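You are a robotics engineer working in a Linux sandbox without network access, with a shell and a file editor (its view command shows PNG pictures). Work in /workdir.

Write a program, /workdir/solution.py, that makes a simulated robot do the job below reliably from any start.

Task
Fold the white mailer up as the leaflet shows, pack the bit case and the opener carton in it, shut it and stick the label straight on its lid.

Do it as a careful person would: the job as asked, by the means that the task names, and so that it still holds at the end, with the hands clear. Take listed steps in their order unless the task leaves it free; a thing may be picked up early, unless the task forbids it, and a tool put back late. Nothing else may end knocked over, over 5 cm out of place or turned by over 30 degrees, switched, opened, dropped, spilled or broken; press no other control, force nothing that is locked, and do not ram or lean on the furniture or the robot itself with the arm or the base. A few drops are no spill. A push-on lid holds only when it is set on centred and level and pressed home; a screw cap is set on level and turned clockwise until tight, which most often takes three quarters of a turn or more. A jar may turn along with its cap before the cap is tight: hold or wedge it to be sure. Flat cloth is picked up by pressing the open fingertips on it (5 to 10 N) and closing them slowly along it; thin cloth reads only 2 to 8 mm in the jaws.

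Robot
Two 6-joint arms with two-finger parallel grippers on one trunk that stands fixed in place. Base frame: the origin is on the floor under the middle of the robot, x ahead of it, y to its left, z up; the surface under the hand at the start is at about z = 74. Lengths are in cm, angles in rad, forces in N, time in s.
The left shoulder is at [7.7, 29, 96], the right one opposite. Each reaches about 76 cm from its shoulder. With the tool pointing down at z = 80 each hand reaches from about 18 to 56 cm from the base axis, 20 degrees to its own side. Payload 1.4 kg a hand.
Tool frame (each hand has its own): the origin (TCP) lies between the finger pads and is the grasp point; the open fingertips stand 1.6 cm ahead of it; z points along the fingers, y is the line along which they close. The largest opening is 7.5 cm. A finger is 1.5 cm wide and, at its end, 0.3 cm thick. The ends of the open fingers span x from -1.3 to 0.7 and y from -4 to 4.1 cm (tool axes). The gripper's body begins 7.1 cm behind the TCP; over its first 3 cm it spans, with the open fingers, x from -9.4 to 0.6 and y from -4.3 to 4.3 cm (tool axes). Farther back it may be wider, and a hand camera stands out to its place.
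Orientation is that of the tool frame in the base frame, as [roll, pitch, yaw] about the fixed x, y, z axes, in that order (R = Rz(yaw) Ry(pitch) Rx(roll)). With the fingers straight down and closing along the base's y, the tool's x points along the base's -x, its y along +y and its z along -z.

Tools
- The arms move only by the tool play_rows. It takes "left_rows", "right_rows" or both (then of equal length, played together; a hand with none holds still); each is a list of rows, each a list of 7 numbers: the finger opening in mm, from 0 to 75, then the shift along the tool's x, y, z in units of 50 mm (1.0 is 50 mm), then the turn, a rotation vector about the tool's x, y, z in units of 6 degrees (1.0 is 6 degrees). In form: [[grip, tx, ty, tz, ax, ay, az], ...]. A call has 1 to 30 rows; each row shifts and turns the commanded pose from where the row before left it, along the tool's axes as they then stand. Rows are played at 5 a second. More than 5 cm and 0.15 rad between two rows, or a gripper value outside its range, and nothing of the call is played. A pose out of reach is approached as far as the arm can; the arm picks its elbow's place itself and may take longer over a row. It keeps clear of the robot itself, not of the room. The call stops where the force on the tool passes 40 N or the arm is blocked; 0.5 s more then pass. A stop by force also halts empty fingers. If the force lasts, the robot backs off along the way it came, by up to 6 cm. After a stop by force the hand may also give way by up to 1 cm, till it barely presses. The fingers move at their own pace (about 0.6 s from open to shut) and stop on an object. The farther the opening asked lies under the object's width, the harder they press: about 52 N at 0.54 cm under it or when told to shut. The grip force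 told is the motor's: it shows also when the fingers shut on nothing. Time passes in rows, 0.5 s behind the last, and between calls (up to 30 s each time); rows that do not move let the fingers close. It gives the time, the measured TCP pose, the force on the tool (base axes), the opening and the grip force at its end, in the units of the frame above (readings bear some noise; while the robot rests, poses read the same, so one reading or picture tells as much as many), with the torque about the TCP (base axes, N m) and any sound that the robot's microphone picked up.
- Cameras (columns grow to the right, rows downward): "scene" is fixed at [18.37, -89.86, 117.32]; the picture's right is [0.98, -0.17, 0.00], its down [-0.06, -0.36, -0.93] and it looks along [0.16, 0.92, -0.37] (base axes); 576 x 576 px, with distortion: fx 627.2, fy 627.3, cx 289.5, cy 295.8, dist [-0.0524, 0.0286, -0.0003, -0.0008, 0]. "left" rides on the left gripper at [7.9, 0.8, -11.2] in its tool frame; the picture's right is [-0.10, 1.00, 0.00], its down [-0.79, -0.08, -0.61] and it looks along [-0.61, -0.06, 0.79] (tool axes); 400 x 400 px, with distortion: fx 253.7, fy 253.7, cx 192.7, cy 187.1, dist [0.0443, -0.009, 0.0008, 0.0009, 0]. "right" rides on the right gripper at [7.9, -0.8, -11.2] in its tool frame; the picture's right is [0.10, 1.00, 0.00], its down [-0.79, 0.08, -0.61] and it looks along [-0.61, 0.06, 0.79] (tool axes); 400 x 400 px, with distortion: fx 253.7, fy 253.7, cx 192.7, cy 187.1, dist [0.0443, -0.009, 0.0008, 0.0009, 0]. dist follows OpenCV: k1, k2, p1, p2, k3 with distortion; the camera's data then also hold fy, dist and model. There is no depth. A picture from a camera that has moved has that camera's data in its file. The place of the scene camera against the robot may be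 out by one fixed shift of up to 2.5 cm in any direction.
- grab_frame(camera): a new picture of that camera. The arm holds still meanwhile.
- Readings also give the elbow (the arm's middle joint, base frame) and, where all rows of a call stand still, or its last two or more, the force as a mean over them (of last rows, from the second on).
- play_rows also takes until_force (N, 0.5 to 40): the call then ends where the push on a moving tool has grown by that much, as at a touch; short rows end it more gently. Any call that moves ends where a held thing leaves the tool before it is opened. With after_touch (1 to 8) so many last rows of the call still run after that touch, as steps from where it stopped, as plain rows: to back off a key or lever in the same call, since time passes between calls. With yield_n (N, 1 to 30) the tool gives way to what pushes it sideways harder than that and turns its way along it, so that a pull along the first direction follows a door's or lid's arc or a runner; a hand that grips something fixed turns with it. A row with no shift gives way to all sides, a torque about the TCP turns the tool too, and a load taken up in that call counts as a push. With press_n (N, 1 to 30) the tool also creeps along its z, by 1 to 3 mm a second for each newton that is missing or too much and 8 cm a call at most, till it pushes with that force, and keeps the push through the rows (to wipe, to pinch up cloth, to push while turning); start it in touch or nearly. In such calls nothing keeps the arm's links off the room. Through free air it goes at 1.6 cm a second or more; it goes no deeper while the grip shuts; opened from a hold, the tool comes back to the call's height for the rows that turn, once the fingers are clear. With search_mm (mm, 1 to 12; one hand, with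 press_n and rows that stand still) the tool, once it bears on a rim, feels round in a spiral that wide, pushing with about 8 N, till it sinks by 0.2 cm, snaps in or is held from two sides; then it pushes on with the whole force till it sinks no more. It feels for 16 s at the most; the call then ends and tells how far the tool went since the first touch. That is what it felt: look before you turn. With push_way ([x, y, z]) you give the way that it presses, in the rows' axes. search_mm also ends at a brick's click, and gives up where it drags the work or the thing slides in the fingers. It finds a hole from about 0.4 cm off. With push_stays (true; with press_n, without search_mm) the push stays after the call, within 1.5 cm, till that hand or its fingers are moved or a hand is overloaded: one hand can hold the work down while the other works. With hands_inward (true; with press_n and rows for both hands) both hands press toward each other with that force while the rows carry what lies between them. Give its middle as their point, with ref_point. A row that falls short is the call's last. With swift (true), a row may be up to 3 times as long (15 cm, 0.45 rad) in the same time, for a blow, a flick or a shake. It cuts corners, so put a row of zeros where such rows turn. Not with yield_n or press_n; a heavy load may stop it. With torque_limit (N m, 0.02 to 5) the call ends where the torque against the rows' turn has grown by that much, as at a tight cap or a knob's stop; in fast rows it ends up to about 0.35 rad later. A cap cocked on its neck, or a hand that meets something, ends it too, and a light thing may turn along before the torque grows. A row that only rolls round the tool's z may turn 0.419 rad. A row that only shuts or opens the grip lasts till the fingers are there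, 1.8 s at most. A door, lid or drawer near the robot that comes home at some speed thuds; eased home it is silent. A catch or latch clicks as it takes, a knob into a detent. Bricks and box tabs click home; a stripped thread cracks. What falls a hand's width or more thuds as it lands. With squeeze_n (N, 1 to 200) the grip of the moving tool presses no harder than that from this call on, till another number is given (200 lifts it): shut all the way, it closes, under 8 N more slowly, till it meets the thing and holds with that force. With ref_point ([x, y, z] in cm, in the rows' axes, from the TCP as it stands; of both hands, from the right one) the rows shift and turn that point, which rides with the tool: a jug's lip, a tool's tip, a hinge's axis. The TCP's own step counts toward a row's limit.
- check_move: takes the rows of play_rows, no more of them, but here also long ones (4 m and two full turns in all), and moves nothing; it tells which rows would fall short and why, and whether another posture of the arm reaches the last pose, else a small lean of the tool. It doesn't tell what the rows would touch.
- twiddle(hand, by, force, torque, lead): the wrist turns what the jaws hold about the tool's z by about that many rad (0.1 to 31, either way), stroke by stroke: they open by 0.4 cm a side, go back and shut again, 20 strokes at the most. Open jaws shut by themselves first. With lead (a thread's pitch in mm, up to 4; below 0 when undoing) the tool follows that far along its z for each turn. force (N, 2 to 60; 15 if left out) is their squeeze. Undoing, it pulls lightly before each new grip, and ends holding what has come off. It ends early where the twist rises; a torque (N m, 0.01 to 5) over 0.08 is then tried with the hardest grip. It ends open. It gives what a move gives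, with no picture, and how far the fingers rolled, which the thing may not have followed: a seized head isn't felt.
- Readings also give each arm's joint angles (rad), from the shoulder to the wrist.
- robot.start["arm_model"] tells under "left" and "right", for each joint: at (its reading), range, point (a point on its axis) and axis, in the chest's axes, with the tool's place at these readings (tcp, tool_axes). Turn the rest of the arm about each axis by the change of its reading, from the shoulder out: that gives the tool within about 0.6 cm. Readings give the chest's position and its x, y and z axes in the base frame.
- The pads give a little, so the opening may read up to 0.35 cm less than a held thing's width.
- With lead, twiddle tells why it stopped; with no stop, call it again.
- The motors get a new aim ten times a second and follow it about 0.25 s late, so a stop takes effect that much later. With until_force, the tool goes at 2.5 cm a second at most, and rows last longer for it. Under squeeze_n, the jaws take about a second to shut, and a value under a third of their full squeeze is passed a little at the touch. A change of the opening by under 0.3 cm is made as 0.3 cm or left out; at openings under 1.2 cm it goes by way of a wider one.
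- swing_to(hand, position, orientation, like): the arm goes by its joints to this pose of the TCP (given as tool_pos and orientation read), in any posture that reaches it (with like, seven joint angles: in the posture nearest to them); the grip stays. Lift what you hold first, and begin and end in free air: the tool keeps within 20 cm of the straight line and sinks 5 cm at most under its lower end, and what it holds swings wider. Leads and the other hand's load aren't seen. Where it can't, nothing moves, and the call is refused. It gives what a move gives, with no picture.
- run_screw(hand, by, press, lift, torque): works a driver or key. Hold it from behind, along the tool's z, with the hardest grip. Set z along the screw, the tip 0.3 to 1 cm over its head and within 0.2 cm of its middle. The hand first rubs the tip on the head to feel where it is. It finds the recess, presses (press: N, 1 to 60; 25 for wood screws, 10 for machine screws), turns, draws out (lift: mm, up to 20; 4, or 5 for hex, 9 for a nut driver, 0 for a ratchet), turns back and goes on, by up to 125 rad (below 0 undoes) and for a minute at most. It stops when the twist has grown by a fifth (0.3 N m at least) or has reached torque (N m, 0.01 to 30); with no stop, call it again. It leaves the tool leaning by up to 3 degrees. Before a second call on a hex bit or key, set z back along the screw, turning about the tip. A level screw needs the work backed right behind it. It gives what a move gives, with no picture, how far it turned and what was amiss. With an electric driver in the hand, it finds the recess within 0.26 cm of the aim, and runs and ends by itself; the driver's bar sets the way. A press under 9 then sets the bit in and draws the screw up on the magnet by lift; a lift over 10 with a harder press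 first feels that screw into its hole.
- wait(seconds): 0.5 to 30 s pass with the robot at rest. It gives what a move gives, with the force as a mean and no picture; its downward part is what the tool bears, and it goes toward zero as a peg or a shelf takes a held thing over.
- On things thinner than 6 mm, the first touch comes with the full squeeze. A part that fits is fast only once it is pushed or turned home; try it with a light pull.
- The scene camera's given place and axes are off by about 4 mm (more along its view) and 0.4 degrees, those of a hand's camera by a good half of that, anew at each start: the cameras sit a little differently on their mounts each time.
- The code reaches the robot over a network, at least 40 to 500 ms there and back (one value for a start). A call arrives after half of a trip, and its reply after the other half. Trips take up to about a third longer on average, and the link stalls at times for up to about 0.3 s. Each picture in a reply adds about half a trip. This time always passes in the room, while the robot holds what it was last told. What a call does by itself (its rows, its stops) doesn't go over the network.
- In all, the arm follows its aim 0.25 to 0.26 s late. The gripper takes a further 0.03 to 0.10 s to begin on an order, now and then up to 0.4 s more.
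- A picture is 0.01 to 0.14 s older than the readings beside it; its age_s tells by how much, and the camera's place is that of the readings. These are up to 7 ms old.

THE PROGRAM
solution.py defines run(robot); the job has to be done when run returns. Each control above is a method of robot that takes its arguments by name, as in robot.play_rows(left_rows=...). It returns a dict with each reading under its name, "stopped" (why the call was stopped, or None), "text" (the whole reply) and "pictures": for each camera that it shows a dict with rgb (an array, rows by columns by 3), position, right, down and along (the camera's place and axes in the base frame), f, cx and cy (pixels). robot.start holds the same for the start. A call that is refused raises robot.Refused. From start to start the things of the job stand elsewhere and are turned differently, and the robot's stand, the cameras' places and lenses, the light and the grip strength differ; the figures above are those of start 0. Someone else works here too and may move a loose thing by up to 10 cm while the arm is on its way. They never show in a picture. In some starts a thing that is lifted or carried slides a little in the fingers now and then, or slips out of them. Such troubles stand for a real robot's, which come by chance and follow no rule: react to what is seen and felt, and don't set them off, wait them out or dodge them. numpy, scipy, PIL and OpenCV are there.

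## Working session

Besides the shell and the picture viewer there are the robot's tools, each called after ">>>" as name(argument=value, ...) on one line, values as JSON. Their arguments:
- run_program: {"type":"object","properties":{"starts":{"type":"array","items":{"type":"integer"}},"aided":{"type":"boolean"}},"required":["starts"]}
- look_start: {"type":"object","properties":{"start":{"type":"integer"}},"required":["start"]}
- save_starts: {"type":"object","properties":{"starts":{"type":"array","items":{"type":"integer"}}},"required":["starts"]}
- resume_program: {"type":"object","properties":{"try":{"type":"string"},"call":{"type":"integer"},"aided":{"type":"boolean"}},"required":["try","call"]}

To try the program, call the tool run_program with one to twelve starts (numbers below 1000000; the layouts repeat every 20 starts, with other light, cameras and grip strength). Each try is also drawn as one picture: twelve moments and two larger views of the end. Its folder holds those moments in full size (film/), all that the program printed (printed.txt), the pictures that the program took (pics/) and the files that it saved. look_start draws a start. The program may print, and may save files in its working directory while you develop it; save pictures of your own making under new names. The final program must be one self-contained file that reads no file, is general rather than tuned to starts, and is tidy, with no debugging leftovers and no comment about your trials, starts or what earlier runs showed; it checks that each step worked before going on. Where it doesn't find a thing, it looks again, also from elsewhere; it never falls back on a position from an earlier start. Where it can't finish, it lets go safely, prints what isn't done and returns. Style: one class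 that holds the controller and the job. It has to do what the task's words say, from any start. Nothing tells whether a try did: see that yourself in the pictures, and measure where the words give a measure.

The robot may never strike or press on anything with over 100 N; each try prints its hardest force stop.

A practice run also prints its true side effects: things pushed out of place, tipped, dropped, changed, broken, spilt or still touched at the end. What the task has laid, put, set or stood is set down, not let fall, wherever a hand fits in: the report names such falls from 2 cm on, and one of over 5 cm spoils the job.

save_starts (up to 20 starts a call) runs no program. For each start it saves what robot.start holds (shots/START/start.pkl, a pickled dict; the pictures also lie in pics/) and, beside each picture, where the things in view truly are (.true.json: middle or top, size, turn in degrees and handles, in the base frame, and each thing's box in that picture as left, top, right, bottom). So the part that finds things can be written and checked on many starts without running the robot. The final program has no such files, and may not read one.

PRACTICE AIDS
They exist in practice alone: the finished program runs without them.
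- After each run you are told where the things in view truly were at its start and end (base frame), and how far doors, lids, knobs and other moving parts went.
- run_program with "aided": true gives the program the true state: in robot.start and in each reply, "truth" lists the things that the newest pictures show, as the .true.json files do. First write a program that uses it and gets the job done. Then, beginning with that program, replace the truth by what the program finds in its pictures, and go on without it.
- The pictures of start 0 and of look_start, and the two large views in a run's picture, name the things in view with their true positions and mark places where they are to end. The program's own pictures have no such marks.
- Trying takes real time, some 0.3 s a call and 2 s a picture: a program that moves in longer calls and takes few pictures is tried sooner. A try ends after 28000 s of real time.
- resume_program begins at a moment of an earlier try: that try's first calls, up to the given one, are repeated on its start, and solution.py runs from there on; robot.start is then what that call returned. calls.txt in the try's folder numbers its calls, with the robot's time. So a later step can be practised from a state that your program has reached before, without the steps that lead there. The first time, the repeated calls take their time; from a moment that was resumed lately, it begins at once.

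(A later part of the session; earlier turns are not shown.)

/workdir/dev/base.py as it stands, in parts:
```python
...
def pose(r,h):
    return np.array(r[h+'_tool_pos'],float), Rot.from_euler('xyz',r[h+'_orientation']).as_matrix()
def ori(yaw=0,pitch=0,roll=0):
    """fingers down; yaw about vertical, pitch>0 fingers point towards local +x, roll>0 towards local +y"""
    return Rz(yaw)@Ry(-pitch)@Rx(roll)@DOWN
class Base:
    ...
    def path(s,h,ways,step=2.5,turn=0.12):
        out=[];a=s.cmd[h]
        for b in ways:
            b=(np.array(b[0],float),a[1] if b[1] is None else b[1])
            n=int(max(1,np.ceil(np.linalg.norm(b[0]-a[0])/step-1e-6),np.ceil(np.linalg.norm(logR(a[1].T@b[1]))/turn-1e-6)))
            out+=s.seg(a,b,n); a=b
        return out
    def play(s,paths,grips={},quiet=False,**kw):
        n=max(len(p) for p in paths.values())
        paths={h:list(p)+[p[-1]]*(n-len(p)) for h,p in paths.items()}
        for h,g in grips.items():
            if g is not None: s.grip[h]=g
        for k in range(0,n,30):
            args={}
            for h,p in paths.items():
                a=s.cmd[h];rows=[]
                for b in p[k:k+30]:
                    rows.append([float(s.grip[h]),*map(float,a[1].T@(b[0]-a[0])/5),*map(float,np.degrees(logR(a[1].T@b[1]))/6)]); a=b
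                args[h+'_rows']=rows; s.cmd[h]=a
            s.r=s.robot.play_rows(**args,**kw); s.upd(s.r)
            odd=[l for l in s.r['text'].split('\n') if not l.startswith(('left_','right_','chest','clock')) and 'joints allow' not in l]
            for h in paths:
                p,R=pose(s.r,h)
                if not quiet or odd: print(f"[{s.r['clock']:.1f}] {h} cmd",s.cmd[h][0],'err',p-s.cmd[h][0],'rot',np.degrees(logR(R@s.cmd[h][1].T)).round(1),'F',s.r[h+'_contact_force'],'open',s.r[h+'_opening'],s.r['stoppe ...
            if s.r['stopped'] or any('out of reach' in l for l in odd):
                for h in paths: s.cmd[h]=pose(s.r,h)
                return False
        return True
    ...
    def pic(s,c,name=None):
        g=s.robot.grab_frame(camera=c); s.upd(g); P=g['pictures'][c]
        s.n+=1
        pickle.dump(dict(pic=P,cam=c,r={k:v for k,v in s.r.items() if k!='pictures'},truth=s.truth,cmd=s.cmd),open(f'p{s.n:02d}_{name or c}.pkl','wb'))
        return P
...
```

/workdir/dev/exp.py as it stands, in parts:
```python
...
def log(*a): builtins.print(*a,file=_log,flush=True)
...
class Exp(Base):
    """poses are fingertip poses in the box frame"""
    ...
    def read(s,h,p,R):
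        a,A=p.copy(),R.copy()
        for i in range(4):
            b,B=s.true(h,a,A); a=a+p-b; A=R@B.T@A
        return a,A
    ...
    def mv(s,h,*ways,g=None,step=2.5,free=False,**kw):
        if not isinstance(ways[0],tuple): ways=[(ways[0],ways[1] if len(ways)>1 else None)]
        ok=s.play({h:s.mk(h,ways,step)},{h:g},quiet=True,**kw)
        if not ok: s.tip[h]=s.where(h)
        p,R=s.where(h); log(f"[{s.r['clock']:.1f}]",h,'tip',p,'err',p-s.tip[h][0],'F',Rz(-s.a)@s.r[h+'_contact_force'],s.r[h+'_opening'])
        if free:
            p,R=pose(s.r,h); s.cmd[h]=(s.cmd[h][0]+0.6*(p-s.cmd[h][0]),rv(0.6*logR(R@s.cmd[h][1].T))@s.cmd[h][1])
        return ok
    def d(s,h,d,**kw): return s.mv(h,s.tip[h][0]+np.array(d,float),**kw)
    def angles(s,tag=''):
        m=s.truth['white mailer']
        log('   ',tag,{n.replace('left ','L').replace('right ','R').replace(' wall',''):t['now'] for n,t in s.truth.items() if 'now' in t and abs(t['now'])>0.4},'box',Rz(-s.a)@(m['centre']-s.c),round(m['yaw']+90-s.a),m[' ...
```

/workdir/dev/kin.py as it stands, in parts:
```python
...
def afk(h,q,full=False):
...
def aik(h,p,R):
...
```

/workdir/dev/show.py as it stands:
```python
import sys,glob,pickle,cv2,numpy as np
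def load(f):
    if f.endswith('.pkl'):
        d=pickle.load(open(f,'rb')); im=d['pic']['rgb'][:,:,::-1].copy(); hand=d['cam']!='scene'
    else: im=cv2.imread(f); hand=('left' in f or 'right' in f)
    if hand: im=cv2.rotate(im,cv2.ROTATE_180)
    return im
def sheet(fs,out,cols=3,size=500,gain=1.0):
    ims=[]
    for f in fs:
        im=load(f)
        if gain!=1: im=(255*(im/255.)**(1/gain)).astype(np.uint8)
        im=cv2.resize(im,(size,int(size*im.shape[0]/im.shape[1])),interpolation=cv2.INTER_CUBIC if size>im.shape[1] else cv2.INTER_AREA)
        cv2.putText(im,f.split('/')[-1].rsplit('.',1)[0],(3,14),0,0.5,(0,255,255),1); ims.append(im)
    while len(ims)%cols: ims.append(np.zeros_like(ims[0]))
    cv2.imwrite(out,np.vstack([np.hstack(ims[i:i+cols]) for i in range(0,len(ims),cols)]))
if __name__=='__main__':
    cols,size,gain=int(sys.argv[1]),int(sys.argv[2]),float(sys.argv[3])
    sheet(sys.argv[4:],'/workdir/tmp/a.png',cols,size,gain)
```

View /workdir/tmp/a.png

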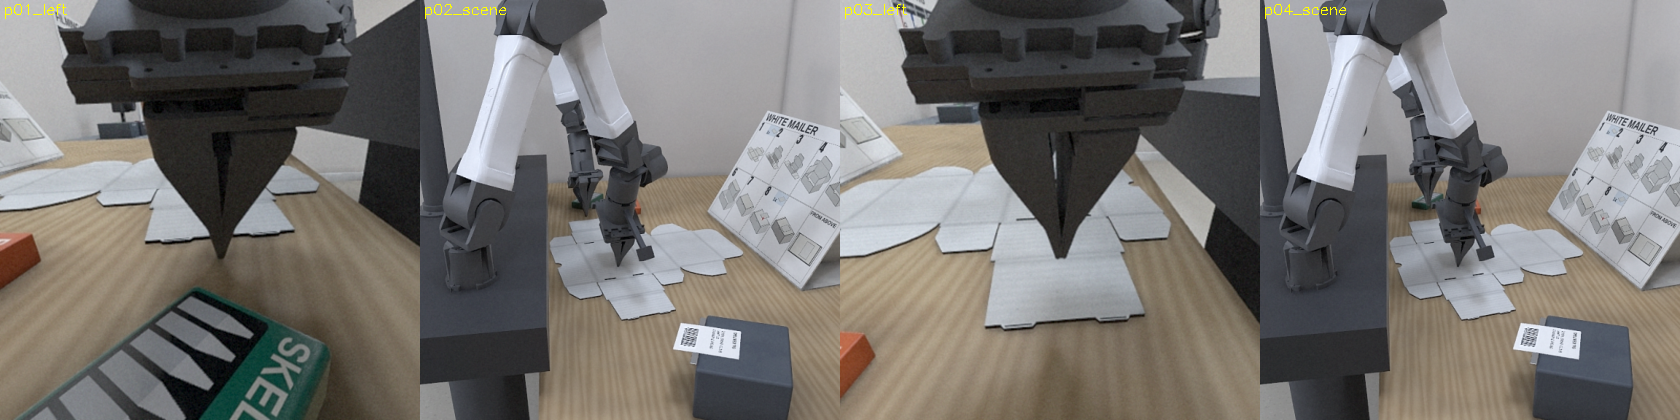

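```bash
cd /workdir; python3 - <<'EOF'
import re
s=open('dev/base.py').read()
s=s.replace("""            for h in paths:
                p,R=pose(s.r,h)
                if not quiet""","""            odd=[l[:110] for l in odd if not l.startswith('stops so far') and 'changed by as much' not in l]
            s.log.append((dict(s.cmd),{k:v for k,v in s.r.items() if k not in('pictures','text')})); pickle.dump(s.log,open('calls.pkl','wb'))
            for h in paths:
                p,R=pose(s.r,h)
                if not quiet""").replace("s.r['stopped'] or '',odd or ''","odd or ''")
open('dev/base.py','w').write(s)
EOF
cat > solution.py <<'EOF'
import sys; sys.path.insert(0,'/workdir/dev')
from exp import *
def run(robot):
    b=Exp(robot); L,R=H
    b.mv(L,[0,26,8],ori(0,0,-10),g=0,free=True)
    b.mv(R,[0,-6,8],ori(0,0,25),g=0,free=True)
    b.mv(R,[0,-6,1.5],free=True)
    b.mv(R,[0,-6,-1],until_force=4,step=0.3); b.d(R,[0,0,-0.5])
    b.mv(L,[0,23.2,1.5],free=True)
    b.mv(L,[0,23.2,-1],until_force=4,step=0.3); b.d(L,[0,0,0.05])
    z=b.tip[L][0][2]
    b.pic('left'); b.pic('scene')
    for y in (22.9,22.6,22.3,22.0,21.7):
        b.mv(L,[0,y,z+(23.2-y)*0.15],step=0.3); b.angles()
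    z=b.tip[L][0][2]
    for a in (2,4,6,10,15,20,30,40):
        b.mv(L,[0,9.33+12.3*np.cos(np.radians(a)),z+12.3*np.sin(np.radians(a))],step=0.3); b.angles(a)
        if a in (6,20): b.pic('left')
    b.pic('left'); b.pic('scene')
    b.d(L,[0,4,2]); b.angles()
    b.d(L,[0,0,0]); b.angles()
EOF
```

```text
(no output)
```

>>> run_program(starts=[0], aided=true)

```text
start 0: the program ran to its end; ended at 33 s after 29 calls; force stops 0; side effects: swap box is still touched; picture: runs/006_start0/film.png
truly, at the start (base frame, cm): white mailer middle [29.2, -3.4, 74.1], turned -81.0 degrees; bit case middle [27.1, 31.7, 74.9], turned 56.0 degrees; white mailer inside top [29.6, -3.3, 74.3], turned -81.0 degrees; opener carton middle [38.4, 27.7, 74.9], turned 87.0 degrees; label middle [36.3, -43.3, 81.5], turned -115.0 degrees; white mailer left wall top middle [26.8, 12.4, 74.1], turned to 0.0 degrees (shut 90.0, open 0.0); white mailer left inner wall middle [26.3, 15.8, 74.1], turned to 0.0 degrees (shut 90.0, open 0.0); white mailer right outer wall middle [31.0, -15.8, 74.1], turned to -0.0 degrees (shut 90.0, open 0.0); white mailer left outer wall middle [27.3, 9.0, 74.1], turned to -0.0 degrees (shut 90.0, open 0.0); white mailer left back ear middle [35.8, 9.1, 74.1], turned to 0.0 degrees (shut 90.0, open 0.0); white mailer right back ear middle [39.2, -13.4, 74.1], turned to 0.0 degrees (shut 90.0, open 0.0); white mailer right wall top middle [31.6, -19.2, 74.1], turned to 0.0 degrees (shut 90.0, open 0.0); white mailer back wall middle [37.6, -2.1, 74.1], turned to -0.0 degrees (shut 90.0, open 0.0); white mailer right front ear middle [22.6, -15.9, 74.1], turned to -0.0 degrees (shut 90.0, open 0.0); white mailer right inner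 wall middle [32.1, -22.6, 74.1], turned to 0.0 degrees (shut 90.0, open 0.0); white mailer front wall middle [20.8, -4.7, 74.1], turned to 0.0 degrees (shut 90.0, open 0.0)
truly, at the end (base frame, cm): white mailer middle [29.1, -3.5, 74.1], turned -81.0 degrees; bit case middle [27.1, 31.7, 74.9], turned 56.0 degrees; white mailer inside top [29.5, -3.4, 74.3], turned -81.0 degrees; opener carton middle [38.4, 27.7, 74.9], turned 87.0 degrees; label middle [36.3, -43.3, 81.5], turned -115.0 degrees; white mailer right outer wall middle [31.1, -15.8, 74.2], turned to 0.0 degrees (shut 90.0, open 0.0); white mailer right wall top middle [31.6, -19.3, 74.2], turned to -0.0 degrees (shut 90.0, open 0.0); white mailer right front ear middle [22.6, -16.0, 74.2], turned to 0.0 degrees (shut 90.0, open 0.0); white mailer right back ear middle [39.2, -13.4, 74.2], turned to 0.0 degrees (shut 90.0, open 0.0); white mailer front wall middle [20.7, -4.8, 74.2], turned to 0.0 degrees (shut 90.0, open 0.0); white mailer back wall middle [37.6, -2.1, 74.1], turned to -0.0 degrees (shut 90.0, open 0.0); white mailer left inner wall middle [26.2, 15.7, 74.3], turned to 1.2 degrees (shut 90.0, open 0.0); white mailer right inner wall middle [32.1, -22.6, 74.2], turned to -0.0 degrees (shut 90.0, open 0.0); white mailer left wall top middle [26.7, 12.3, 74.2], turned to 1.1 degrees (shut 90.0, open 0.0); white mailer left outer wall middle [27.2, 8.9, 74.2], turned to 0.2 degrees (shut 90.0, open 0.0); white mailer right lid wing middle [47.5, -11.2, 74.2], turned to 0.0 degrees (shut 90.0, open 0.0)
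truly, parts that move: white mailer left wall top turns from 90 (shut) to 0 (open) degrees: 0 at the start, 0 to 1.1 on the way, 1.1 at the end; white mailer left inner wall turns from 90 (shut) to 0 (open) degrees: 0 at the start, 0 to 1.2 on the way, 1.2 at the end; white mailer right outer wall turns from 90 (shut) to 0 (open) degrees: -0 at the start, -0 to -0 on the way, 0 at the end; white mailer left outer wall turns from 90 (shut) to 0 (open) degrees: -0 at the start, -0 to 2.5 on the way, 0.2 at the end; white mailer left back ear turns from 90 (shut) to 0 (open) degrees: 0 at the start, 0 to 0 on the way, 0 at the end; white mailer right back ear turns from 90 (shut) to 0 (open) degrees: 0 at the start, 0 to 0 on the way, 0 at the end; white mailer right wall top turns from 90 (shut) to 0 (open) degrees: 0 at the start, 0 to 0 on the way, -0 at the end; white mailer back wall turns from 90 (shut) to 0 (open) degrees: -0 at the start, -0 to -0 on the way, -0 at the end
```

```bash
cd /workdir; cat > last.sh <<'EOF'
#!/bin/bash
ls -d /workdir/runs/* | sort | tail -1
EOF
chmod +x last.sh; D=$(./last.sh); cut -c1-200 $D/log.txt; python3 dev/show.py 3 420 1.3 $D/p0*.pkl
```

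```text
[2.0] left tip [ 0.01 25.93  7.89] err [ 0.01 -0.07 -0.11] F [-0.06 -0.4   1.9 ] 0.0
[3.7] right tip [ 0.09 -6.08  8.  ] err [ 0.09 -0.08 -0.  ] F [0.58 0.52 2.4 ] 0.0
[5.0] right tip [-0.05 -5.99  1.48] err [-0.05  0.01 -0.02] F [-1.41 -0.6   1.3 ] 0.0
[7.0] right tip [-0.05 -5.92  0.34] err [0. 0. 0.] F [ 2.94  0.06 -1.6 ] 0.0
[7.9] right tip [-0.12 -5.86  0.2 ] err [-0.07  0.06  0.36] F [-1.72 -6.01 13.4 ] 0.0
[9.2] left tip [-0.06 23.37  1.47] err [-0.06  0.17 -0.03] F [0.52 0.73 1.9 ] 0.0
[11.4] left tip [-0.04 23.17 -0.  ] err [0. 0. 0.] F [1.82 0.64 2.7 ] 0.0
[12.3] left tip [-0.04 23.17  0.01] err [-0.   -0.   -0.04] F [1.03 0.15 1.6 ] 0.0
[13.7] left tip [-0.17 22.94  0.03] err [-0.17  0.04 -0.06] F [ 1.78  1.05 -2.1 ] 0.0
     {} box [0.  0.  0.1] 0 0
[14.8] left tip [-0.05 22.68  0.1 ] err [-0.05  0.08 -0.04] F [-0.36  0.96 -0.4 ] 0.0
     {} box [0.  0.  0.1] 0 0
[15.9] left tip [-0.11 22.49  0.06] err [-0.11  0.19 -0.12] F [-1.77  1.68  0.6 ] 0.0
     {} box [0.  0.  0.1] 0 0
[17.0] left tip [-0.12 22.47  0.07] err [-0.12  0.47 -0.15] F [-1.19  2.81  1.3 ] 0.0
     {} box [0.  0.  0.1] 0 0
[18.0] left tip [-0.12 22.42  0.07] err [-0.12  0.72 -0.21] F [-2.22  4.69  1.6 ] 0.0
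     {} box [0.  0.  0.1] 0 0
[19.1] left tip [-0.2  22.37  0.37] err [-0.2   0.75 -0.33] F [ 0.19  3.92 -2.8 ] 0.0
    2 {'Louter': 1.1} box [0.  0.  0.1] 0 0
[20.2] left tip [-0.21 22.36  0.85] err [-0.21  0.76 -0.28] F [ 0.22  1.48 -2.5 ] 0.0
    4 {'Lwall top': 1.0, 'Linner': 0.8, 'Louter': 2.5} box [-0.01 -0.1   0.1 ] 0 0
[21.3] left tip [-0.17 21.91  1.36] err [-0.17  0.35 -0.2 ] F [ 0.52  1.44 -2.4 ] 0.0
    6 {'Lwall top': 1.1, 'Linner': 1.2} box [-0.01 -0.1   0.1 ] 0 0
[22.8] left tip [ 0.04 21.66  2.26] err [ 0.04  0.22 -0.15] F [ 1.55  0.88 -3.1 ] 0.0
    10 {'Lwall top': 1.1, 'Linner': 1.2} box [-0.01 -0.1   0.1 ] 0 0
[24.3] left tip [ 0.04 21.39  3.25] err [ 0.04  0.18 -0.2 ] F [ 0.43  0.14 -2.2 ] 0.0
    15 {'Lwall top': 1.1, 'Linner': 1.2} box [-0.11 -0.08  0.1 ] 0 0
[25.8] left tip [ 0.03 21.01  4.28] err [ 0.03  0.12 -0.2 ] F [ 0.25  0.97 -2.5 ] 0.0
    20 {'Lwall top': 1.1, 'Linner': 1.2} box [-0.11 -0.08  0.1 ] 0 0
[28.3] left tip [ 0.03 20.03  6.32] err [ 0.03  0.04 -0.11] F [ 0.77  0.39 -3.4 ] 0.0
    30 {'Lwall top': 1.1, 'Linner': 1.2} box [-0.11 -0.08  0.1 ] 0 0
[30.7] left tip [-0.01 18.73  8.13] err [-0.01 -0.03 -0.05] F [-2.48  2.3  -0.1 ] 0.0
    40 {'Lwall top': 1.1, 'Linner': 1.2} box [-0.11 -0.08  0.1 ] 0 0
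[32.2] left tip [ 0.07 22.73 10.05] err [ 0.07 -0.02 -0.13] F [ 2.8  -1.54 -0.4 ] 0.0
     {'Lwall top': 1.1, 'Linner': 1.2} box [-0.11 -0.08  0.1 ] 0 0
[33.1] left tip [ 0.07 22.73 10.05] err [ 0.07 -0.02 -0.13] F [ 2.21 -0.74 -0.1 ] 0.0
     {'Lwall top': 1.1, 'Linner': 1.2} box [-0.11 -0.08  0.1 ] 0 0
```

View /workdir/tmp/a.png

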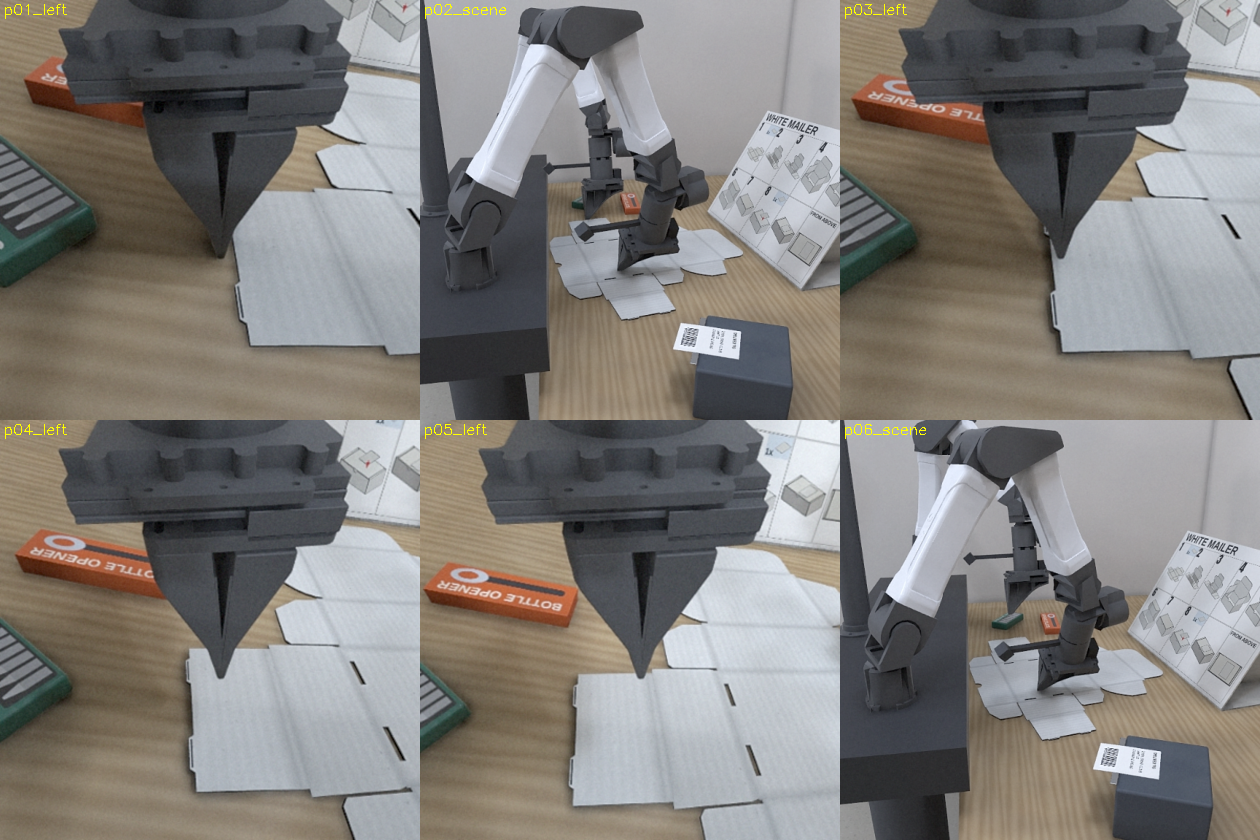

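```bash
cd /workdir; cat > solution.py <<'EOF'
import sys; sys.path.insert(0,'/workdir/dev')
from exp import *
def run(robot):
    b=Exp(robot); L,R=H
    def hold(h,x,y,o,d=0.8):
        b.mv(h,[x,y,6],o,g=0,free=True)
        b.mv(h,[x,y,1.2],free=True)
        b.mv(h,[x,y,-1],until_force=4,step=0.3); b.d(h,[0,0,-d])
    def lift(h,edge,u,o,L_,pre,top):
        edge=np.array([*edge,0.]);u=np.array([*u,0.])
        b.mv(h,edge+0.9*u+[0,0,4],o,g=0,free=True)
        b.mv(h,edge+0.9*u+[0,0,1],free=True)
        b.mv(h,edge+0.9*u+[0,0,-1],until_force=4,step=0.3)
        z=b.tip[h][0][2]+0.1
        b.mv(h,edge-pre*u+[0,0,z+0.1],step=0.3); b.angles('pushed')
        for a0,a1 in zip([0]+top,top):
            W=[(edge-L_*u+(L_-pre)*(u*np.cos(a)+EZ*np.sin(a))+[0,0,z+0.1],None) for a in np.radians(np.linspace(a0,a1,4)[1:])]
            b.mv(h,*W,step=0.8); b.angles(a1)
        b.pic(h)
        b.d(h,4*u+[0,0,0.5]); b.angles('released')
        b.d(h,[0,0,0]); b.angles('later')
    b.mv(L,[0,26,8],ori(0,0,-20),g=0,free=True)
    hold(R,0,-6,ori(0,0,25))
    lift(L,(0,22.25),(0,1),ori(0,0,-20),12.9,1.2,[12,25,40])
    b.d(R,[0,0,6]); b.d(L,[0,0,6])
    b.mv(R,[0,-26,8],ori(0,0,20),free=True)
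    hold(L,0,6,ori(0,0,-25))
    lift(R,(0,-22.25),(0,-1),ori(0,0,30),12.9,1.2,[12,25,40])
    b.pic('scene')
EOF
```

```text
(no output)
```

>>> run_program(starts=[0], aided=true)

```text
start 0: the program ran to its end; ended at 47 s after 33 calls; force stops 0; side effects: swap box is still touched; picture: runs/007_start0/film.png
truly, at the start (base frame, cm): white mailer middle [29.2, -3.4, 74.1], turned -81.0 degrees; bit case middle [27.1, 31.7, 74.9], turned 56.0 degrees; white mailer inside top [29.6, -3.3, 74.3], turned -81.0 degrees; opener carton middle [38.4, 27.7, 74.9], turned 87.0 degrees; label middle [36.3, -43.3, 81.5], turned -115.0 degrees; white mailer left wall top middle [26.8, 12.4, 74.1], turned to 0.0 degrees (shut 90.0, open 0.0); white mailer left inner wall middle [26.3, 15.8, 74.1], turned to 0.0 degrees (shut 90.0, open 0.0); white mailer right outer wall middle [31.0, -15.8, 74.1], turned to -0.0 degrees (shut 90.0, open 0.0); white mailer left outer wall middle [27.3, 9.0, 74.1], turned to -0.0 degrees (shut 90.0, open 0.0); white mailer left back ear middle [35.8, 9.1, 74.1], turned to 0.0 degrees (shut 90.0, open 0.0); white mailer right back ear middle [39.2, -13.4, 74.1], turned to 0.0 degrees (shut 90.0, open 0.0); white mailer right wall top middle [31.6, -19.2, 74.1], turned to 0.0 degrees (shut 90.0, open 0.0); white mailer back wall middle [37.6, -2.1, 74.1], turned to -0.0 degrees (shut 90.0, open 0.0); white mailer right front ear middle [22.6, -15.9, 74.1], turned to -0.0 degrees (shut 90.0, open 0.0); white mailer right inner wall middle [32.1, -22.6, 74.1], turned to 0.0 degrees (shut 90.0, open 0.0); white mailer front wall middle [20.8, -4.7, 74.1], turned to 0.0 degrees (shut 90.0, open 0.0)
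truly, at the end (base frame, cm): white mailer middle [29.1, -3.4, 74.1], turned -82.0 degrees; bit case middle [27.1, 31.7, 74.9], turned 56.0 degrees; white mailer inside top [29.5, -3.3, 74.3], turned -82.0 degrees; opener carton middle [38.4, 27.7, 74.9], turned 87.0 degrees; label middle [36.3, -43.3, 81.5], turned -115.0 degrees; white mailer left outer wall middle [27.3, 9.0, 74.2], turned to 0.0 degrees (shut 90.0, open 0.0); white mailer left back ear middle [35.7, 9.1, 74.2], turned to 0.0 degrees (shut 90.0, open 0.0); white mailer left wall top middle [26.8, 12.4, 74.2], turned to -0.0 degrees (shut 90.0, open 0.0); white mailer left front ear middle [19.1, 6.6, 74.2], turned to 0.0 degrees (shut 90.0, open 0.0); white mailer right inner wall middle [31.8, -22.6, 74.2], turned to -0.0 degrees (shut 90.0, open 0.0); white mailer back wall middle [37.5, -2.2, 74.1], turned to -0.0 degrees (shut 90.0, open 0.0); white mailer front wall middle [20.6, -4.6, 74.2], turned to 0.0 degrees (shut 90.0, open 0.0); white mailer right wall top middle [31.4, -19.2, 74.2], turned to -0.0 degrees (shut 90.0, open 0.0); white mailer left inner wall middle [26.3, 15.8, 74.2], turned to -0.0 degrees (shut 90.0, open 0.0); white mailer right outer wall middle [30.9, -15.8, 74.2], turned to 0.0 degrees (shut 90.0, open 0.0); white mailer right back ear middle [39.0, -13.5, 74.2], turned to 0.0 degrees (shut 90.0, open 0.0)
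truly, parts that move: white mailer left wall top turns from 90 (shut) to 0 (open) degrees: 0 at the start, 0 to 0 on the way, -0 at the end; white mailer left inner wall turns from 90 (shut) to 0 (open) degrees: 0 at the start, 0 to 0 on the way, -0 at the end; white mailer right outer wall turns from 90 (shut) to 0 (open) degrees: -0 at the start, -0 to -0 on the way, 0 at the end; white mailer left outer wall turns from 90 (shut) to 0 (open) degrees: -0 at the start, -0 to -0 on the way, 0 at the end; white mailer left back ear turns from 90 (shut) to 0 (open) degrees: 0 at the start, 0 to 0 on the way, 0 at the end; white mailer right back ear turns from 90 (shut) to 0 (open) degrees: 0 at the start, 0 to 0 on the way, 0 at the end; white mailer right wall top turns from 90 (shut) to 0 (open) degrees: 0 at the start, 0 to 0 on the way, -0 at the end; white mailer back wall turns from 90 (shut) to 0 (open) degrees: -0 at the start, -0 to -0 on the way, -0 at the end
```

```bash
cd /workdir; D=$(./last.sh); cut -c1-200 $D/log.txt; python3 dev/show.py 3 420 1.3 $D/p0*.pkl
```

```text
[2.0] left tip [ 0.   26.    7.85] err [ 0.   -0.   -0.15] F [1.22 0.02 0.8 ] 0.0
[4.1] right tip [ 0.04 -6.06  5.94] err [ 0.04 -0.06 -0.06] F [-0.26 -0.37  2.  ] 0.0
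[5.2] right tip [ 0.02 -5.99  1.21] err [0.02 0.01 0.01] F [-0.55 -0.32  2.4 ] 0.0
[7.1] right tip [ 0.04 -5.95  0.31] err [0. 0. 0.] F [ 0.75 -0.42  1.9 ] 0.0
[8.0] right tip [-0.08 -5.86  0.16] err [-0.12  0.08  0.65] F [ 1.74 -6.53 17.6 ] 0.0
[9.1] left tip [ 0.03 23.21  4.07] err [0.03 0.06 0.07] F [-0.73  1.22  2.3 ] 0.0
[10.2] left tip [-0.03 23.05  1.13] err [-0.03 -0.1   0.13] F [-0.    1.32  2.5 ] 0.0
[11.1] left cmd [25.86 19.81 74.7 ] err [-0.15 -0.04  2.13] rot [-0.1  0.2  0.1] F [1.0, 0.2, 0.4] open 0.0 ["left hand out of reach, approached as far as the arm can: row 1 (row 1: the arm would meet
[11.1] left tip [-0.16 23.12  1.08] err [0. 0. 0.] F [1.02 0.05 0.4 ] 0.0
[13.2] left tip [ 0.04 21.05  1.12] err [ 0.04  0.   -0.16] F [-2.04  2.53  1.2 ] 0.0
    pushed {} box [0.01 0.1  0.1 ] 0 0
[15.1] left tip [ 0.12 20.78  3.48] err [ 0.12 -0.02 -0.23] F [-0.08  0.82 -2.1 ] 0.0
    12 {} box [0.01 0.1  0.1 ] 0 0
[17.0] left tip [ 0.06 19.88  5.85] err [ 0.06 -0.07 -0.38] F [ 1.64  0.16 -2.6 ] 0.0
    25 {} box [0.01 0.1  0.1 ] 0 0
[18.9] left tip [ 0.1  18.21  8.53] err [ 0.1  -0.1  -0.27] F [ 1.53  0.07 -2.3 ] 0.0
    40 {} box [0.01 0.1  0.1 ] 0 0
[20.2] left tip [ 0.27 22.21  9.04] err [ 0.27 -0.1  -0.27] F [ 2.21 -0.74 -0.2 ] 0.0
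    released {} box [-0.08  0.11  0.1 ] 0 0
[21.1] left tip [ 0.26 22.23  9.04] err [ 0.26 -0.09 -0.27] F [ 3.01 -0.86  0.1 ] 0.0
    later {} box [-0.08  0.11  0.1 ] 0 0
[22.4] right tip [-0.08 -5.8   5.43] err [-0.12  0.14 -0.09] F [ 0.06  0.4  -3.2 ] 0.0
[23.8] left tip [ 0.15 22.26 14.86] err [ 0.15 -0.05 -0.45] F [ 0.26  1.07 -2.  ] 0.0
[26.3] right tip [  0.05 -25.96   7.86] err [ 0.05  0.04 -0.14] F [-3.46  1.84  0.6 ] 0.0
[28.6] left tip [-0.05  6.11  5.83] err [-0.05  0.11 -0.17] F [-2.54  1.29  0.9 ] 0.0
[29.7] left tip [0.17 5.86 1.04] err [ 0.17 -0.14 -0.16] F [0.14 0.28 2.6 ] 0.0
[31.5] left tip [-0.06  5.93  0.33] err [0. 0. 0.] F [-0.64  1.11  0.2 ] 0.0
[32.4] left tip [-0.11  5.79  0.11] err [-0.05 -0.14  0.58] F [-0.06  8.3  17.5 ] 0.0
[33.5] right tip [  0.09 -23.23   3.99] err [ 0.09 -0.08 -0.01] F [-1.79  0.88  1.7 ] 0.0
[34.6] right tip [  0.01 -23.06   0.92] err [ 0.01  0.09 -0.08] F [-1.42 -0.7   2.5 ] 0.0
[36.4] right tip [ -0.02 -23.07   0.11] err [0. 0. 0.] F [ 3.5  -0.93  1.  ] 0.0
[38.5] right tip [ -0.1  -22.29   0.07] err [-0.1  -1.24 -0.23] F [  1.49 -11.55   6.1 ] 0.0
    pushed {} box [-0.11 -0.08  0.1 ] -1 0
[40.4] right tip [  0.07 -21.     2.49] err [ 0.07 -0.21 -0.25] F [-0.74 -0.9  -1.8 ] 0.0
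    12 {} box [-0.1   0.01  0.1 ] -1 0
[42.3] right tip [  0.01 -20.17   5.09] err [ 0.01 -0.21 -0.16] F [ 0.25 -1.05 -3.2 ] 0.0
    25 {} box [-0.1   0.01  0.1 ] -1 0
[44.1] right tip [ -0.05 -18.55   7.68] err [-0.05 -0.24 -0.14] F [ 0.03 -1.12 -0.8 ] 0.0
    40 {} box [-0.1   0.01  0.1 ] -1 0
[45.5] right tip [  0.08 -22.39   8.27] err [ 0.08 -0.08 -0.06] F [-3.59  1.66  0.6 ] 0.0
    released {} box [-0.1   0.01  0.1 ] -1 0
[46.5] right tip [  0.09 -22.39   8.27] err [ 0.09 -0.08 -0.06] F [-2.62  0.7   1.  ] 0.0
    later {} box [-0.1   0.01  0.1 ] -1 0
```

View /workdir/tmp/a.png

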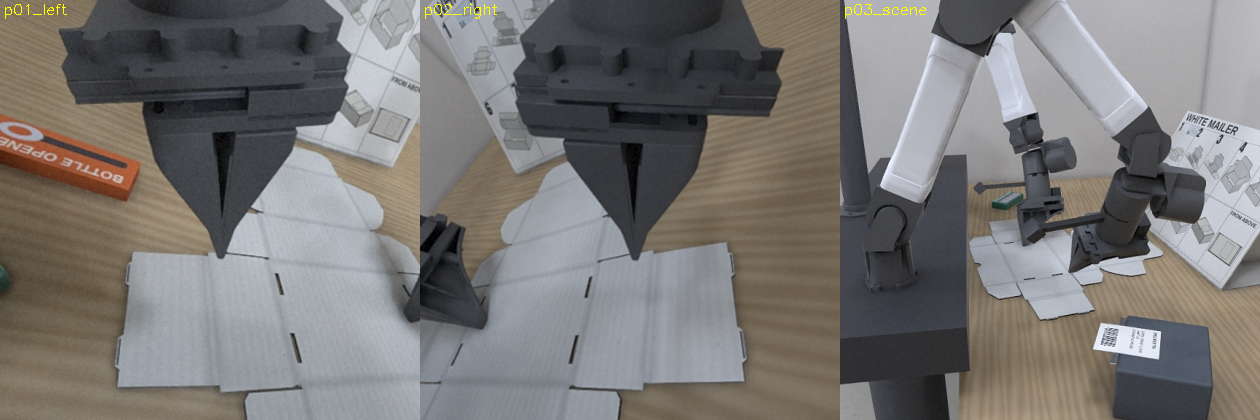

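```bash
cd /workdir; D=$(./last.sh); grep "out of reach" $D/log.txt; python3 - <<'EOF'
import sys,glob; sys.path.insert(0,'/workdir/dev')
from base import *
for c,r in pickle.load(open('/workdir/runs/007_start0/calls.pkl','rb')):
    for k,v in r.items():
        if 'reach' in k: print(k,v)
# joint stiffness from pushes
for run in ('005','006','007'):
  for c,r in pickle.load(open(f'/workdir/runs/{run}_start0/calls.pkl','rb')) if run!='005' else []:
    for h in H:
        F=np.array(r[h+'_contact_force'])
        if np.linalg.norm(F)>4.6 and (h=='left' and run=='006' or run=='007' and r['clock'] in (8.0,32.4,38.5)):
            p,R=pose(r,h); q=aik(h,p,R)[0]; qc=aik(h,*c[h])[0]; _,_,P,A=afk(h,q,True); J=np.vstack([np.cross(A,p-P).T/100,A.T])
            tau=J.T@np.r_[F,r[h+'_torque']]
            print(run,r['clock'],h,F,'tau',tau,'dq',np.degrees(q-qc),'K',tau/(q-qc))
EOF
```

```text
[11.1] left cmd [25.86 19.81 74.7 ] err [-0.15 -0.04  2.13] rot [-0.1  0.2  0.1] F [1.0, 0.2, 0.4] open 0.0 ["left hand out of reach, approached as far as the arm can: row 1 (row 1: the arm would meet the robot's body; s"]
left hand out of reach, approached as far as the arm can row 1 (row 1: the arm would meet the robot's body; short by 0.3 cm and 0.0 rad)
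006 18.0 left [-2.9  4.3  1.6] tau [-0.48  0.45  1.61  0.95  0.41 -0.23] dq [ 0.03  0.02  0.33  0.33  1.74 -0.81] K [-1040.47  1146.62   280.27   167.62    13.53    16.54]
006 19.1 left [-0.4  3.9 -2.8] tau [-0.68  0.84  1.01  0.28  0.73 -0.24] dq [ 0.05  0.34  0.37  0.2   1.76 -0.67] K [-802.98  141.9   157.33   80.29   23.8    20.71]
007 8.0 right [ 2.7 -6.2 17.6] tau [-2.03 -4.88 -2.42  0.13 -0.36  0.1 ] dq [-0.23 -0.87 -0.33  1.66 -0.84 -0.16] K [515.04 321.2  418.8    4.66  24.44 -36.29]
007 32.4 left [-1.3  8.2 17.5] tau [-1.51 -4.38 -0.67  0.51 -0.65  0.08] dq [-0.38 -0.71 -0.27  1.03 -1.23 -0.06] K [228.19 350.96 141.7   28.22  30.47 -76.52]
007 38.5 right [  3.2 -11.2   6.1] tau [-3.15 -2.35 -2.39 -0.59  1.24 -0.27] dq [-0.57 -0.44 -0.08  0.13  3.13 -1.25] K [ 315.3   304.23 1733.72 -252.7    22.64   12.18]
```

```bash
cd /workdir; python3 - <<'EOF'
s=open('dev/exp.py').read()
s+='''
    def fin(s,p,R,side,g):
        """tip-centre position that puts the inner edge of the finger on tool side +-y at p"""
        return np.array(p,float)-R@[0,side*g/20,0]
    def hold(s,h,x,y,o,d=0.8,g=0):
        s.mv(h,[x,y,6],o,g=g,free=True)
        s.mv(h,[x,y,1.2],free=True)
        s.mv(h,[x,y,-1],until_force=4,step=0.3); s.d(h,[0,0,-d])
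'''
open('dev/exp.py','w').write(s)
EOF
cat > solution.py <<'EOF'
import sys; sys.path.insert(0,'/workdir/dev')
from exp import *
def run(robot):
    b=Exp(robot,11); L,R=H
    def lift(h,edge,u,o,L_,pre,top,g=60):
        edge=np.array([*edge,0.]);u=np.array([*u,0.]); side=np.sign(o[:,1]@u)
        F=lambda p: b.fin(p,o,side,g)
        b.mv(h,F(edge+0.6*u+[0,0,4]),o,g=g,free=True)
        b.mv(h,F(edge+0.6*u+[0,0,1]),free=True)
        z0=F(edge)[2]
        b.mv(h,F(edge+0.6*u+[0,0,-1]),until_force=4,step=0.3)
        z=b.tip[h][0][2]-z0+0.05; log('z',z)
        b.mv(h,F(edge-pre*u+[0,0,z]),step=0.3); b.angles('pushed'); b.pic(h)
        for a0,a1 in zip([0]+top,top):
            W=[(F(edge-L_*u+(L_-pre)*(u*np.cos(a)+EZ*np.sin(a))+[0,0,z]),None) for a in np.radians(np.linspace(a0,a1,3)[1:])]
            b.mv(h,*W,step=0.8); b.angles(a1)
        b.pic(h)
        b.d(h,2*u+[0,0,0.5]); b.angles('released')
        b.d(h,[0,0,0]); b.angles('later')
    b.mv(L,[0,26,8],ori(0,0,-20),g=0,free=True)
    b.hold(R,0,-6,ori(0,0,25))
    lift(L,(0,22.25),(0,1),ori(0,0,-6),12.9,1.2,[4,8,14,22,30])
    b.d(R,[0,0,6]); b.d(L,[0,0,6])
    b.mv(R,[0,-26,8],ori(0,0,20),free=True)
    b.hold(L,0,6,ori(0,0,-25))
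    lift(R,(0,-22.25),(0,-1),ori(0,0,15),12.9,1.2,[4,8,14,22,30])
    b.pic('scene')
EOF
```

```text
(no output)
```

>>> run_program(starts=[11], aided=true)

```text
start 11: the program ran to its end; ended at 51 s after 39 calls; force stops 0; side effects: swap box is still touched; picture: runs/008_start11/film.png
truly, at the start (base frame, cm): white mailer middle [37.8, 2.7, 74.1], turned -87.0 degrees; bit case middle [37.4, 34.9, 74.9], turned -164.0 degrees; white mailer inside top [38.2, 2.7, 74.3], turned -87.0 degrees; opener carton middle [54.1, 35.6, 74.9], turned -175.0 degrees; label middle [50.2, -30.5, 81.5], turned -74.0 degrees; white mailer left inner wall middle [36.9, 22.1, 74.1], turned to 0.0 degrees (shut 90.0, open 0.0); white mailer left wall top middle [37.0, 18.6, 74.1], turned to 0.0 degrees (shut 90.0, open 0.0); white mailer left outer wall middle [37.2, 15.1, 74.1], turned to -0.0 degrees (shut 90.0, open 0.0); white mailer left front ear middle [28.8, 13.6, 74.1], turned to -0.0 degrees (shut 90.0, open 0.0); white mailer left back ear middle [45.6, 14.4, 74.1], turned to 0.0 degrees (shut 90.0, open 0.0); white mailer left lid wing middle [54.2, 14.0, 74.1], turned to 0.0 degrees (shut 90.0, open 0.0); white mailer front wall middle [29.3, 2.3, 74.1], turned to 0.0 degrees (shut 90.0, open 0.0); white mailer back wall middle [46.3, 3.1, 74.1], turned to -0.0 degrees (shut 90.0, open 0.0); label feeder middle [54.3, -29.3, 77.7], turned -74.0 degrees; white mailer right inner wall middle [38.7, -16.7, 74.1], turned to 0.0 degrees (shut 90.0, open 0.0); white mailer lid middle [54.7, 3.5, 74.1], turned to -0.0 degrees (shut 90.0, open 0.0)
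truly, at the end (base frame, cm): white mailer middle [37.9, 1.7, 74.1], turned -87.0 degrees; bit case middle [37.4, 34.9, 74.9], turned -164.0 degrees; white mailer inside top [38.3, 1.7, 74.3], turned -87.0 degrees; opener carton middle [54.1, 35.6, 74.9], turned -175.0 degrees; label middle [50.2, -30.5, 81.5], turned -74.0 degrees; white mailer left outer wall middle [37.3, 14.2, 74.2], turned to 0.0 degrees (shut 90.0, open 0.0); white mailer left wall top middle [37.1, 17.7, 74.2], turned to -0.0 degrees (shut 90.0, open 0.0); white mailer right inner wall middle [39.0, -17.7, 74.2], turned to 0.0 degrees (shut 90.0, open 0.0); white mailer left front ear middle [28.9, 12.6, 74.2], turned to 0.0 degrees (shut 90.0, open 0.0); white mailer right wall top middle [38.8, -14.3, 74.2], turned to -0.0 degrees (shut 90.0, open 0.0); white mailer left back ear middle [45.7, 13.5, 74.2], turned to 0.0 degrees (shut 90.0, open 0.0); white mailer right outer wall middle [38.6, -10.8, 74.2], turned to 0.0 degrees (shut 90.0, open 0.0); white mailer left inner wall middle [36.9, 21.1, 74.2], turned to -0.0 degrees (shut 90.0, open 0.0); white mailer front wall middle [29.4, 1.2, 74.2], turned to 0.0 degrees (shut 90.0, open 0.0); white mailer back wall middle [46.5, 2.2, 74.1], turned to -0.0 degrees (shut 90.0, open 0.0); white mailer right front ear middle [30.2, -10.1, 74.2], turned to 0.0 degrees (shut 90.0, open 0.0)
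truly, parts that move: white mailer left inner wall turns from 90 (shut) to 0 (open) degrees: 0 at the start, 0 to 0 on the way, -0 at the end; white mailer left wall top turns from 90 (shut) to 0 (open) degrees: 0 at the start, 0 to 0 on the way, -0 at the end; white mailer left outer wall turns from 90 (shut) to 0 (open) degrees: -0 at the start, -0 to -0 on the way, 0 at the end; white mailer left front ear turns from 90 (shut) to 0 (open) degrees: -0 at the start, -0 to -0 on the way, 0 at the end; white mailer left back ear turns from 90 (shut) to 0 (open) degrees: 0 at the start, 0 to 0 on the way, 0 at the end; white mailer left lid wing turns from 90 (shut) to 0 (open) degrees: 0 at the start, 0 to 0 on the way, 0 at the end; white mailer front wall turns from 90 (shut) to 0 (open) degrees: 0 at the start, 0 to 0 on the way, 0 at the end; white mailer back wall turns from 90 (shut) to 0 (open) degrees: -0 at the start, -0 to -0 on the way, -0 at the end
```

```bash
cd /workdir; D=$(./last.sh); cut -c1-200 $D/log.txt; python3 dev/show.py 4 420 1.3 $D/p0[1-4]*.pkl
```

```text
[1.9] left tip [ 0.05 26.03  8.29] err [0.05 0.03 0.29] F [-2.94 -0.76  0.8 ] 0.0
[6.1] right tip [-0.01 -5.97  6.01] err [-0.01  0.03  0.01] F [-5.21 -2.15  0.6 ] 0.0
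[7.2] right tip [ 0.04 -6.08  1.51] err [ 0.04 -0.08  0.31] F [-0.08  0.5   2.  ] 0.0
[8.5] right tip [-0.07 -6.09  0.91] err [0. 0. 0.] F [ 2.64  0.67 -1.7 ] 0.0
[9.4] right tip [-0.02 -6.04  0.19] err [0.05 0.05 0.08] F [ 2.44  0.78 -0.7 ] 0.0
[10.8] left tip [-0.02 19.96  4.48] err [-0.02  0.09  0.16] F [-2.47  0.62  1.7 ] 6.03
[11.9] left tip [ 0.03 19.85  1.37] err [ 0.03 -0.02  0.06] F [-0.47  0.52  1.8 ] 6.03
[13.9] left tip [ 0.07 19.8   0.17] err [0. 0. 0.] F [0.44 0.78 1.1 ] 6.03
z -0.0917189962622781
[15.9] left tip [-0.03 18.24  0.25] err [-0.03  0.17  0.03] F [-3.12  1.65  1.  ] 6.03
    pushed {} box [ 0.06 -0.9   0.2 ] 0 0
[17.4] left tip [-0.02 18.22  0.86] err [-0.02  0.18 -0.18] F [-0.28  0.51 -1.8 ] 6.03
    4 {} box [ 0.06 -0.9   0.2 ] 0 0
[18.5] left tip [ 0.05 18.1   1.6 ] err [ 0.05  0.15 -0.25] F [ 0.33  0.58 -2.8 ] 6.03
    8 {} box [ 0.06 -0.9   0.2 ] 0 0
[19.6] left tip [-0.11 17.83  2.87] err [-0.11  0.11 -0.18] F [ 0.37  1.38 -2.  ] 6.03
    14 {} box [ 0.06 -0.9   0.2 ] 0 0
[21.1] left tip [-0.03 17.32  4.46] err [-0.03  0.11 -0.14] F [-1.52  1.58 -0.8 ] 6.03
    22 {} box [ 0.06 -0.9   0.2 ] 0 0
[22.7] left tip [-0.02 16.63  5.86] err [-0.02  0.14 -0.21] F [-0.37  0.62 -1.8 ] 6.03
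    30 {} box [ 0.06 -0.9   0.2 ] 0 0
[24.0] left tip [ 0.22 18.55  6.47] err [ 0.22  0.05 -0.1 ] F [ 4.96 -0.94 -0.9 ] 6.03
    released {} box [ 0.06 -0.9   0.2 ] 0 0
[24.9] left tip [ 0.19 18.59  6.46] err [ 0.19  0.09 -0.11] F [ 3.01  0.05 -0.4 ] 6.03
    later {} box [ 0.06 -0.9   0.2 ] 0 0
[26.2] right tip [-0.16 -6.03  5.87] err [-0.09  0.07 -0.24] F [ 2.86  1.16 -1.5 ] 0.0
[27.6] left tip [-0.09 18.46 12.51] err [-0.09 -0.04 -0.07] F [ 0.82  0.46 -2.  ] 6.03
[29.9] right tip [  0.04 -25.72   8.28] err [0.04 0.28 0.28] F [ 3.43  0.43 -2.8 ] 0.0
[31.9] left tip [0.07 6.01 6.01] err [0.07 0.01 0.01] F [ 3.25 -1.06 -1.1 ] 0.0
[33.0] left tip [0.28 6.06 1.19] err [ 0.28  0.06 -0.01] F [0.12 0.39 0.5 ] 0.0
[35.0] left tip [-0.16  5.97  0.14] err [0. 0. 0.] F [1.39 1.83 1.6 ] 0.0
[35.9] left tip [-0.24  5.91 -0.  ] err [-0.08 -0.06  0.65] F [-0.96  4.85 13.  ] 0.0
[37.2] right tip [  0.12 -19.84   5.06] err [0.12 0.11 0.29] F [ 0.69 -0.13  1.7 ] 5.93
[38.3] right tip [  0.12 -20.08   1.8 ] err [ 0.12 -0.13  0.03] F [-0.47  0.62  0.7 ] 5.93
[40.1] right tip [ -0.07 -19.81   0.92] err [0. 0. 0.] F [ 1.27 -0.56  1.4 ] 5.93
z 0.19667248659909126
[42.1] right tip [  0.03 -18.48   0.94] err [ 0.03 -0.32 -0.04] F [-3.34 -0.74  0.8 ] 5.93
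    pushed {} box [ 0.05 -1.    0.1 ] 0 0
[43.5] right tip [  0.05 -18.44   1.58] err [ 0.05 -0.32 -0.21] F [-1.13 -0.65 -1.7 ] 5.93
    4 {} box [ 0.05 -1.    0.1 ] 0 0
[44.7] right tip [ -0.07 -18.28   2.42] err [-0.07 -0.24 -0.18] F [ 1.18 -0.36 -2.3 ] 5.93
    8 {} box [ 0.05 -1.    0.1 ] 0 0
[45.8] right tip [ -0.1  -18.02   3.64] err [-0.1  -0.21 -0.16] F [-0.3   0.01 -2.2 ] 5.93
    14 {} box [ 0.05 -1.    0.1 ] 0 0
[47.3] right tip [ -0.05 -17.55   5.16] err [-0.05 -0.25 -0.19] F [ 0.39 -0.12 -2.9 ] 5.93
    22 {} box [ 0.05 -1.    0.1 ] 0 0
[48.9] right tip [ -0.06 -16.75   6.64] err [-0.06 -0.16 -0.18] F [-2.73 -0.47 -1.3 ] 5.93
    30 {} box [ 0.05 -1.    0.1 ] 0 0
[50.1] right tip [ -0.07 -18.61   7.3 ] err [-0.07 -0.03 -0.03] F [ 2.39  1.89 -0.8 ] 5.93
    released {} box [ 0.05 -1.    0.1 ] 0 0
[51.1] right tip [ -0.06 -18.62   7.3 ] err [-0.06 -0.03 -0.03] F [ 3.24  0.64 -1.  ] 5.93
    later {} box [ 0.05 -1.    0.1 ] 0 0
```

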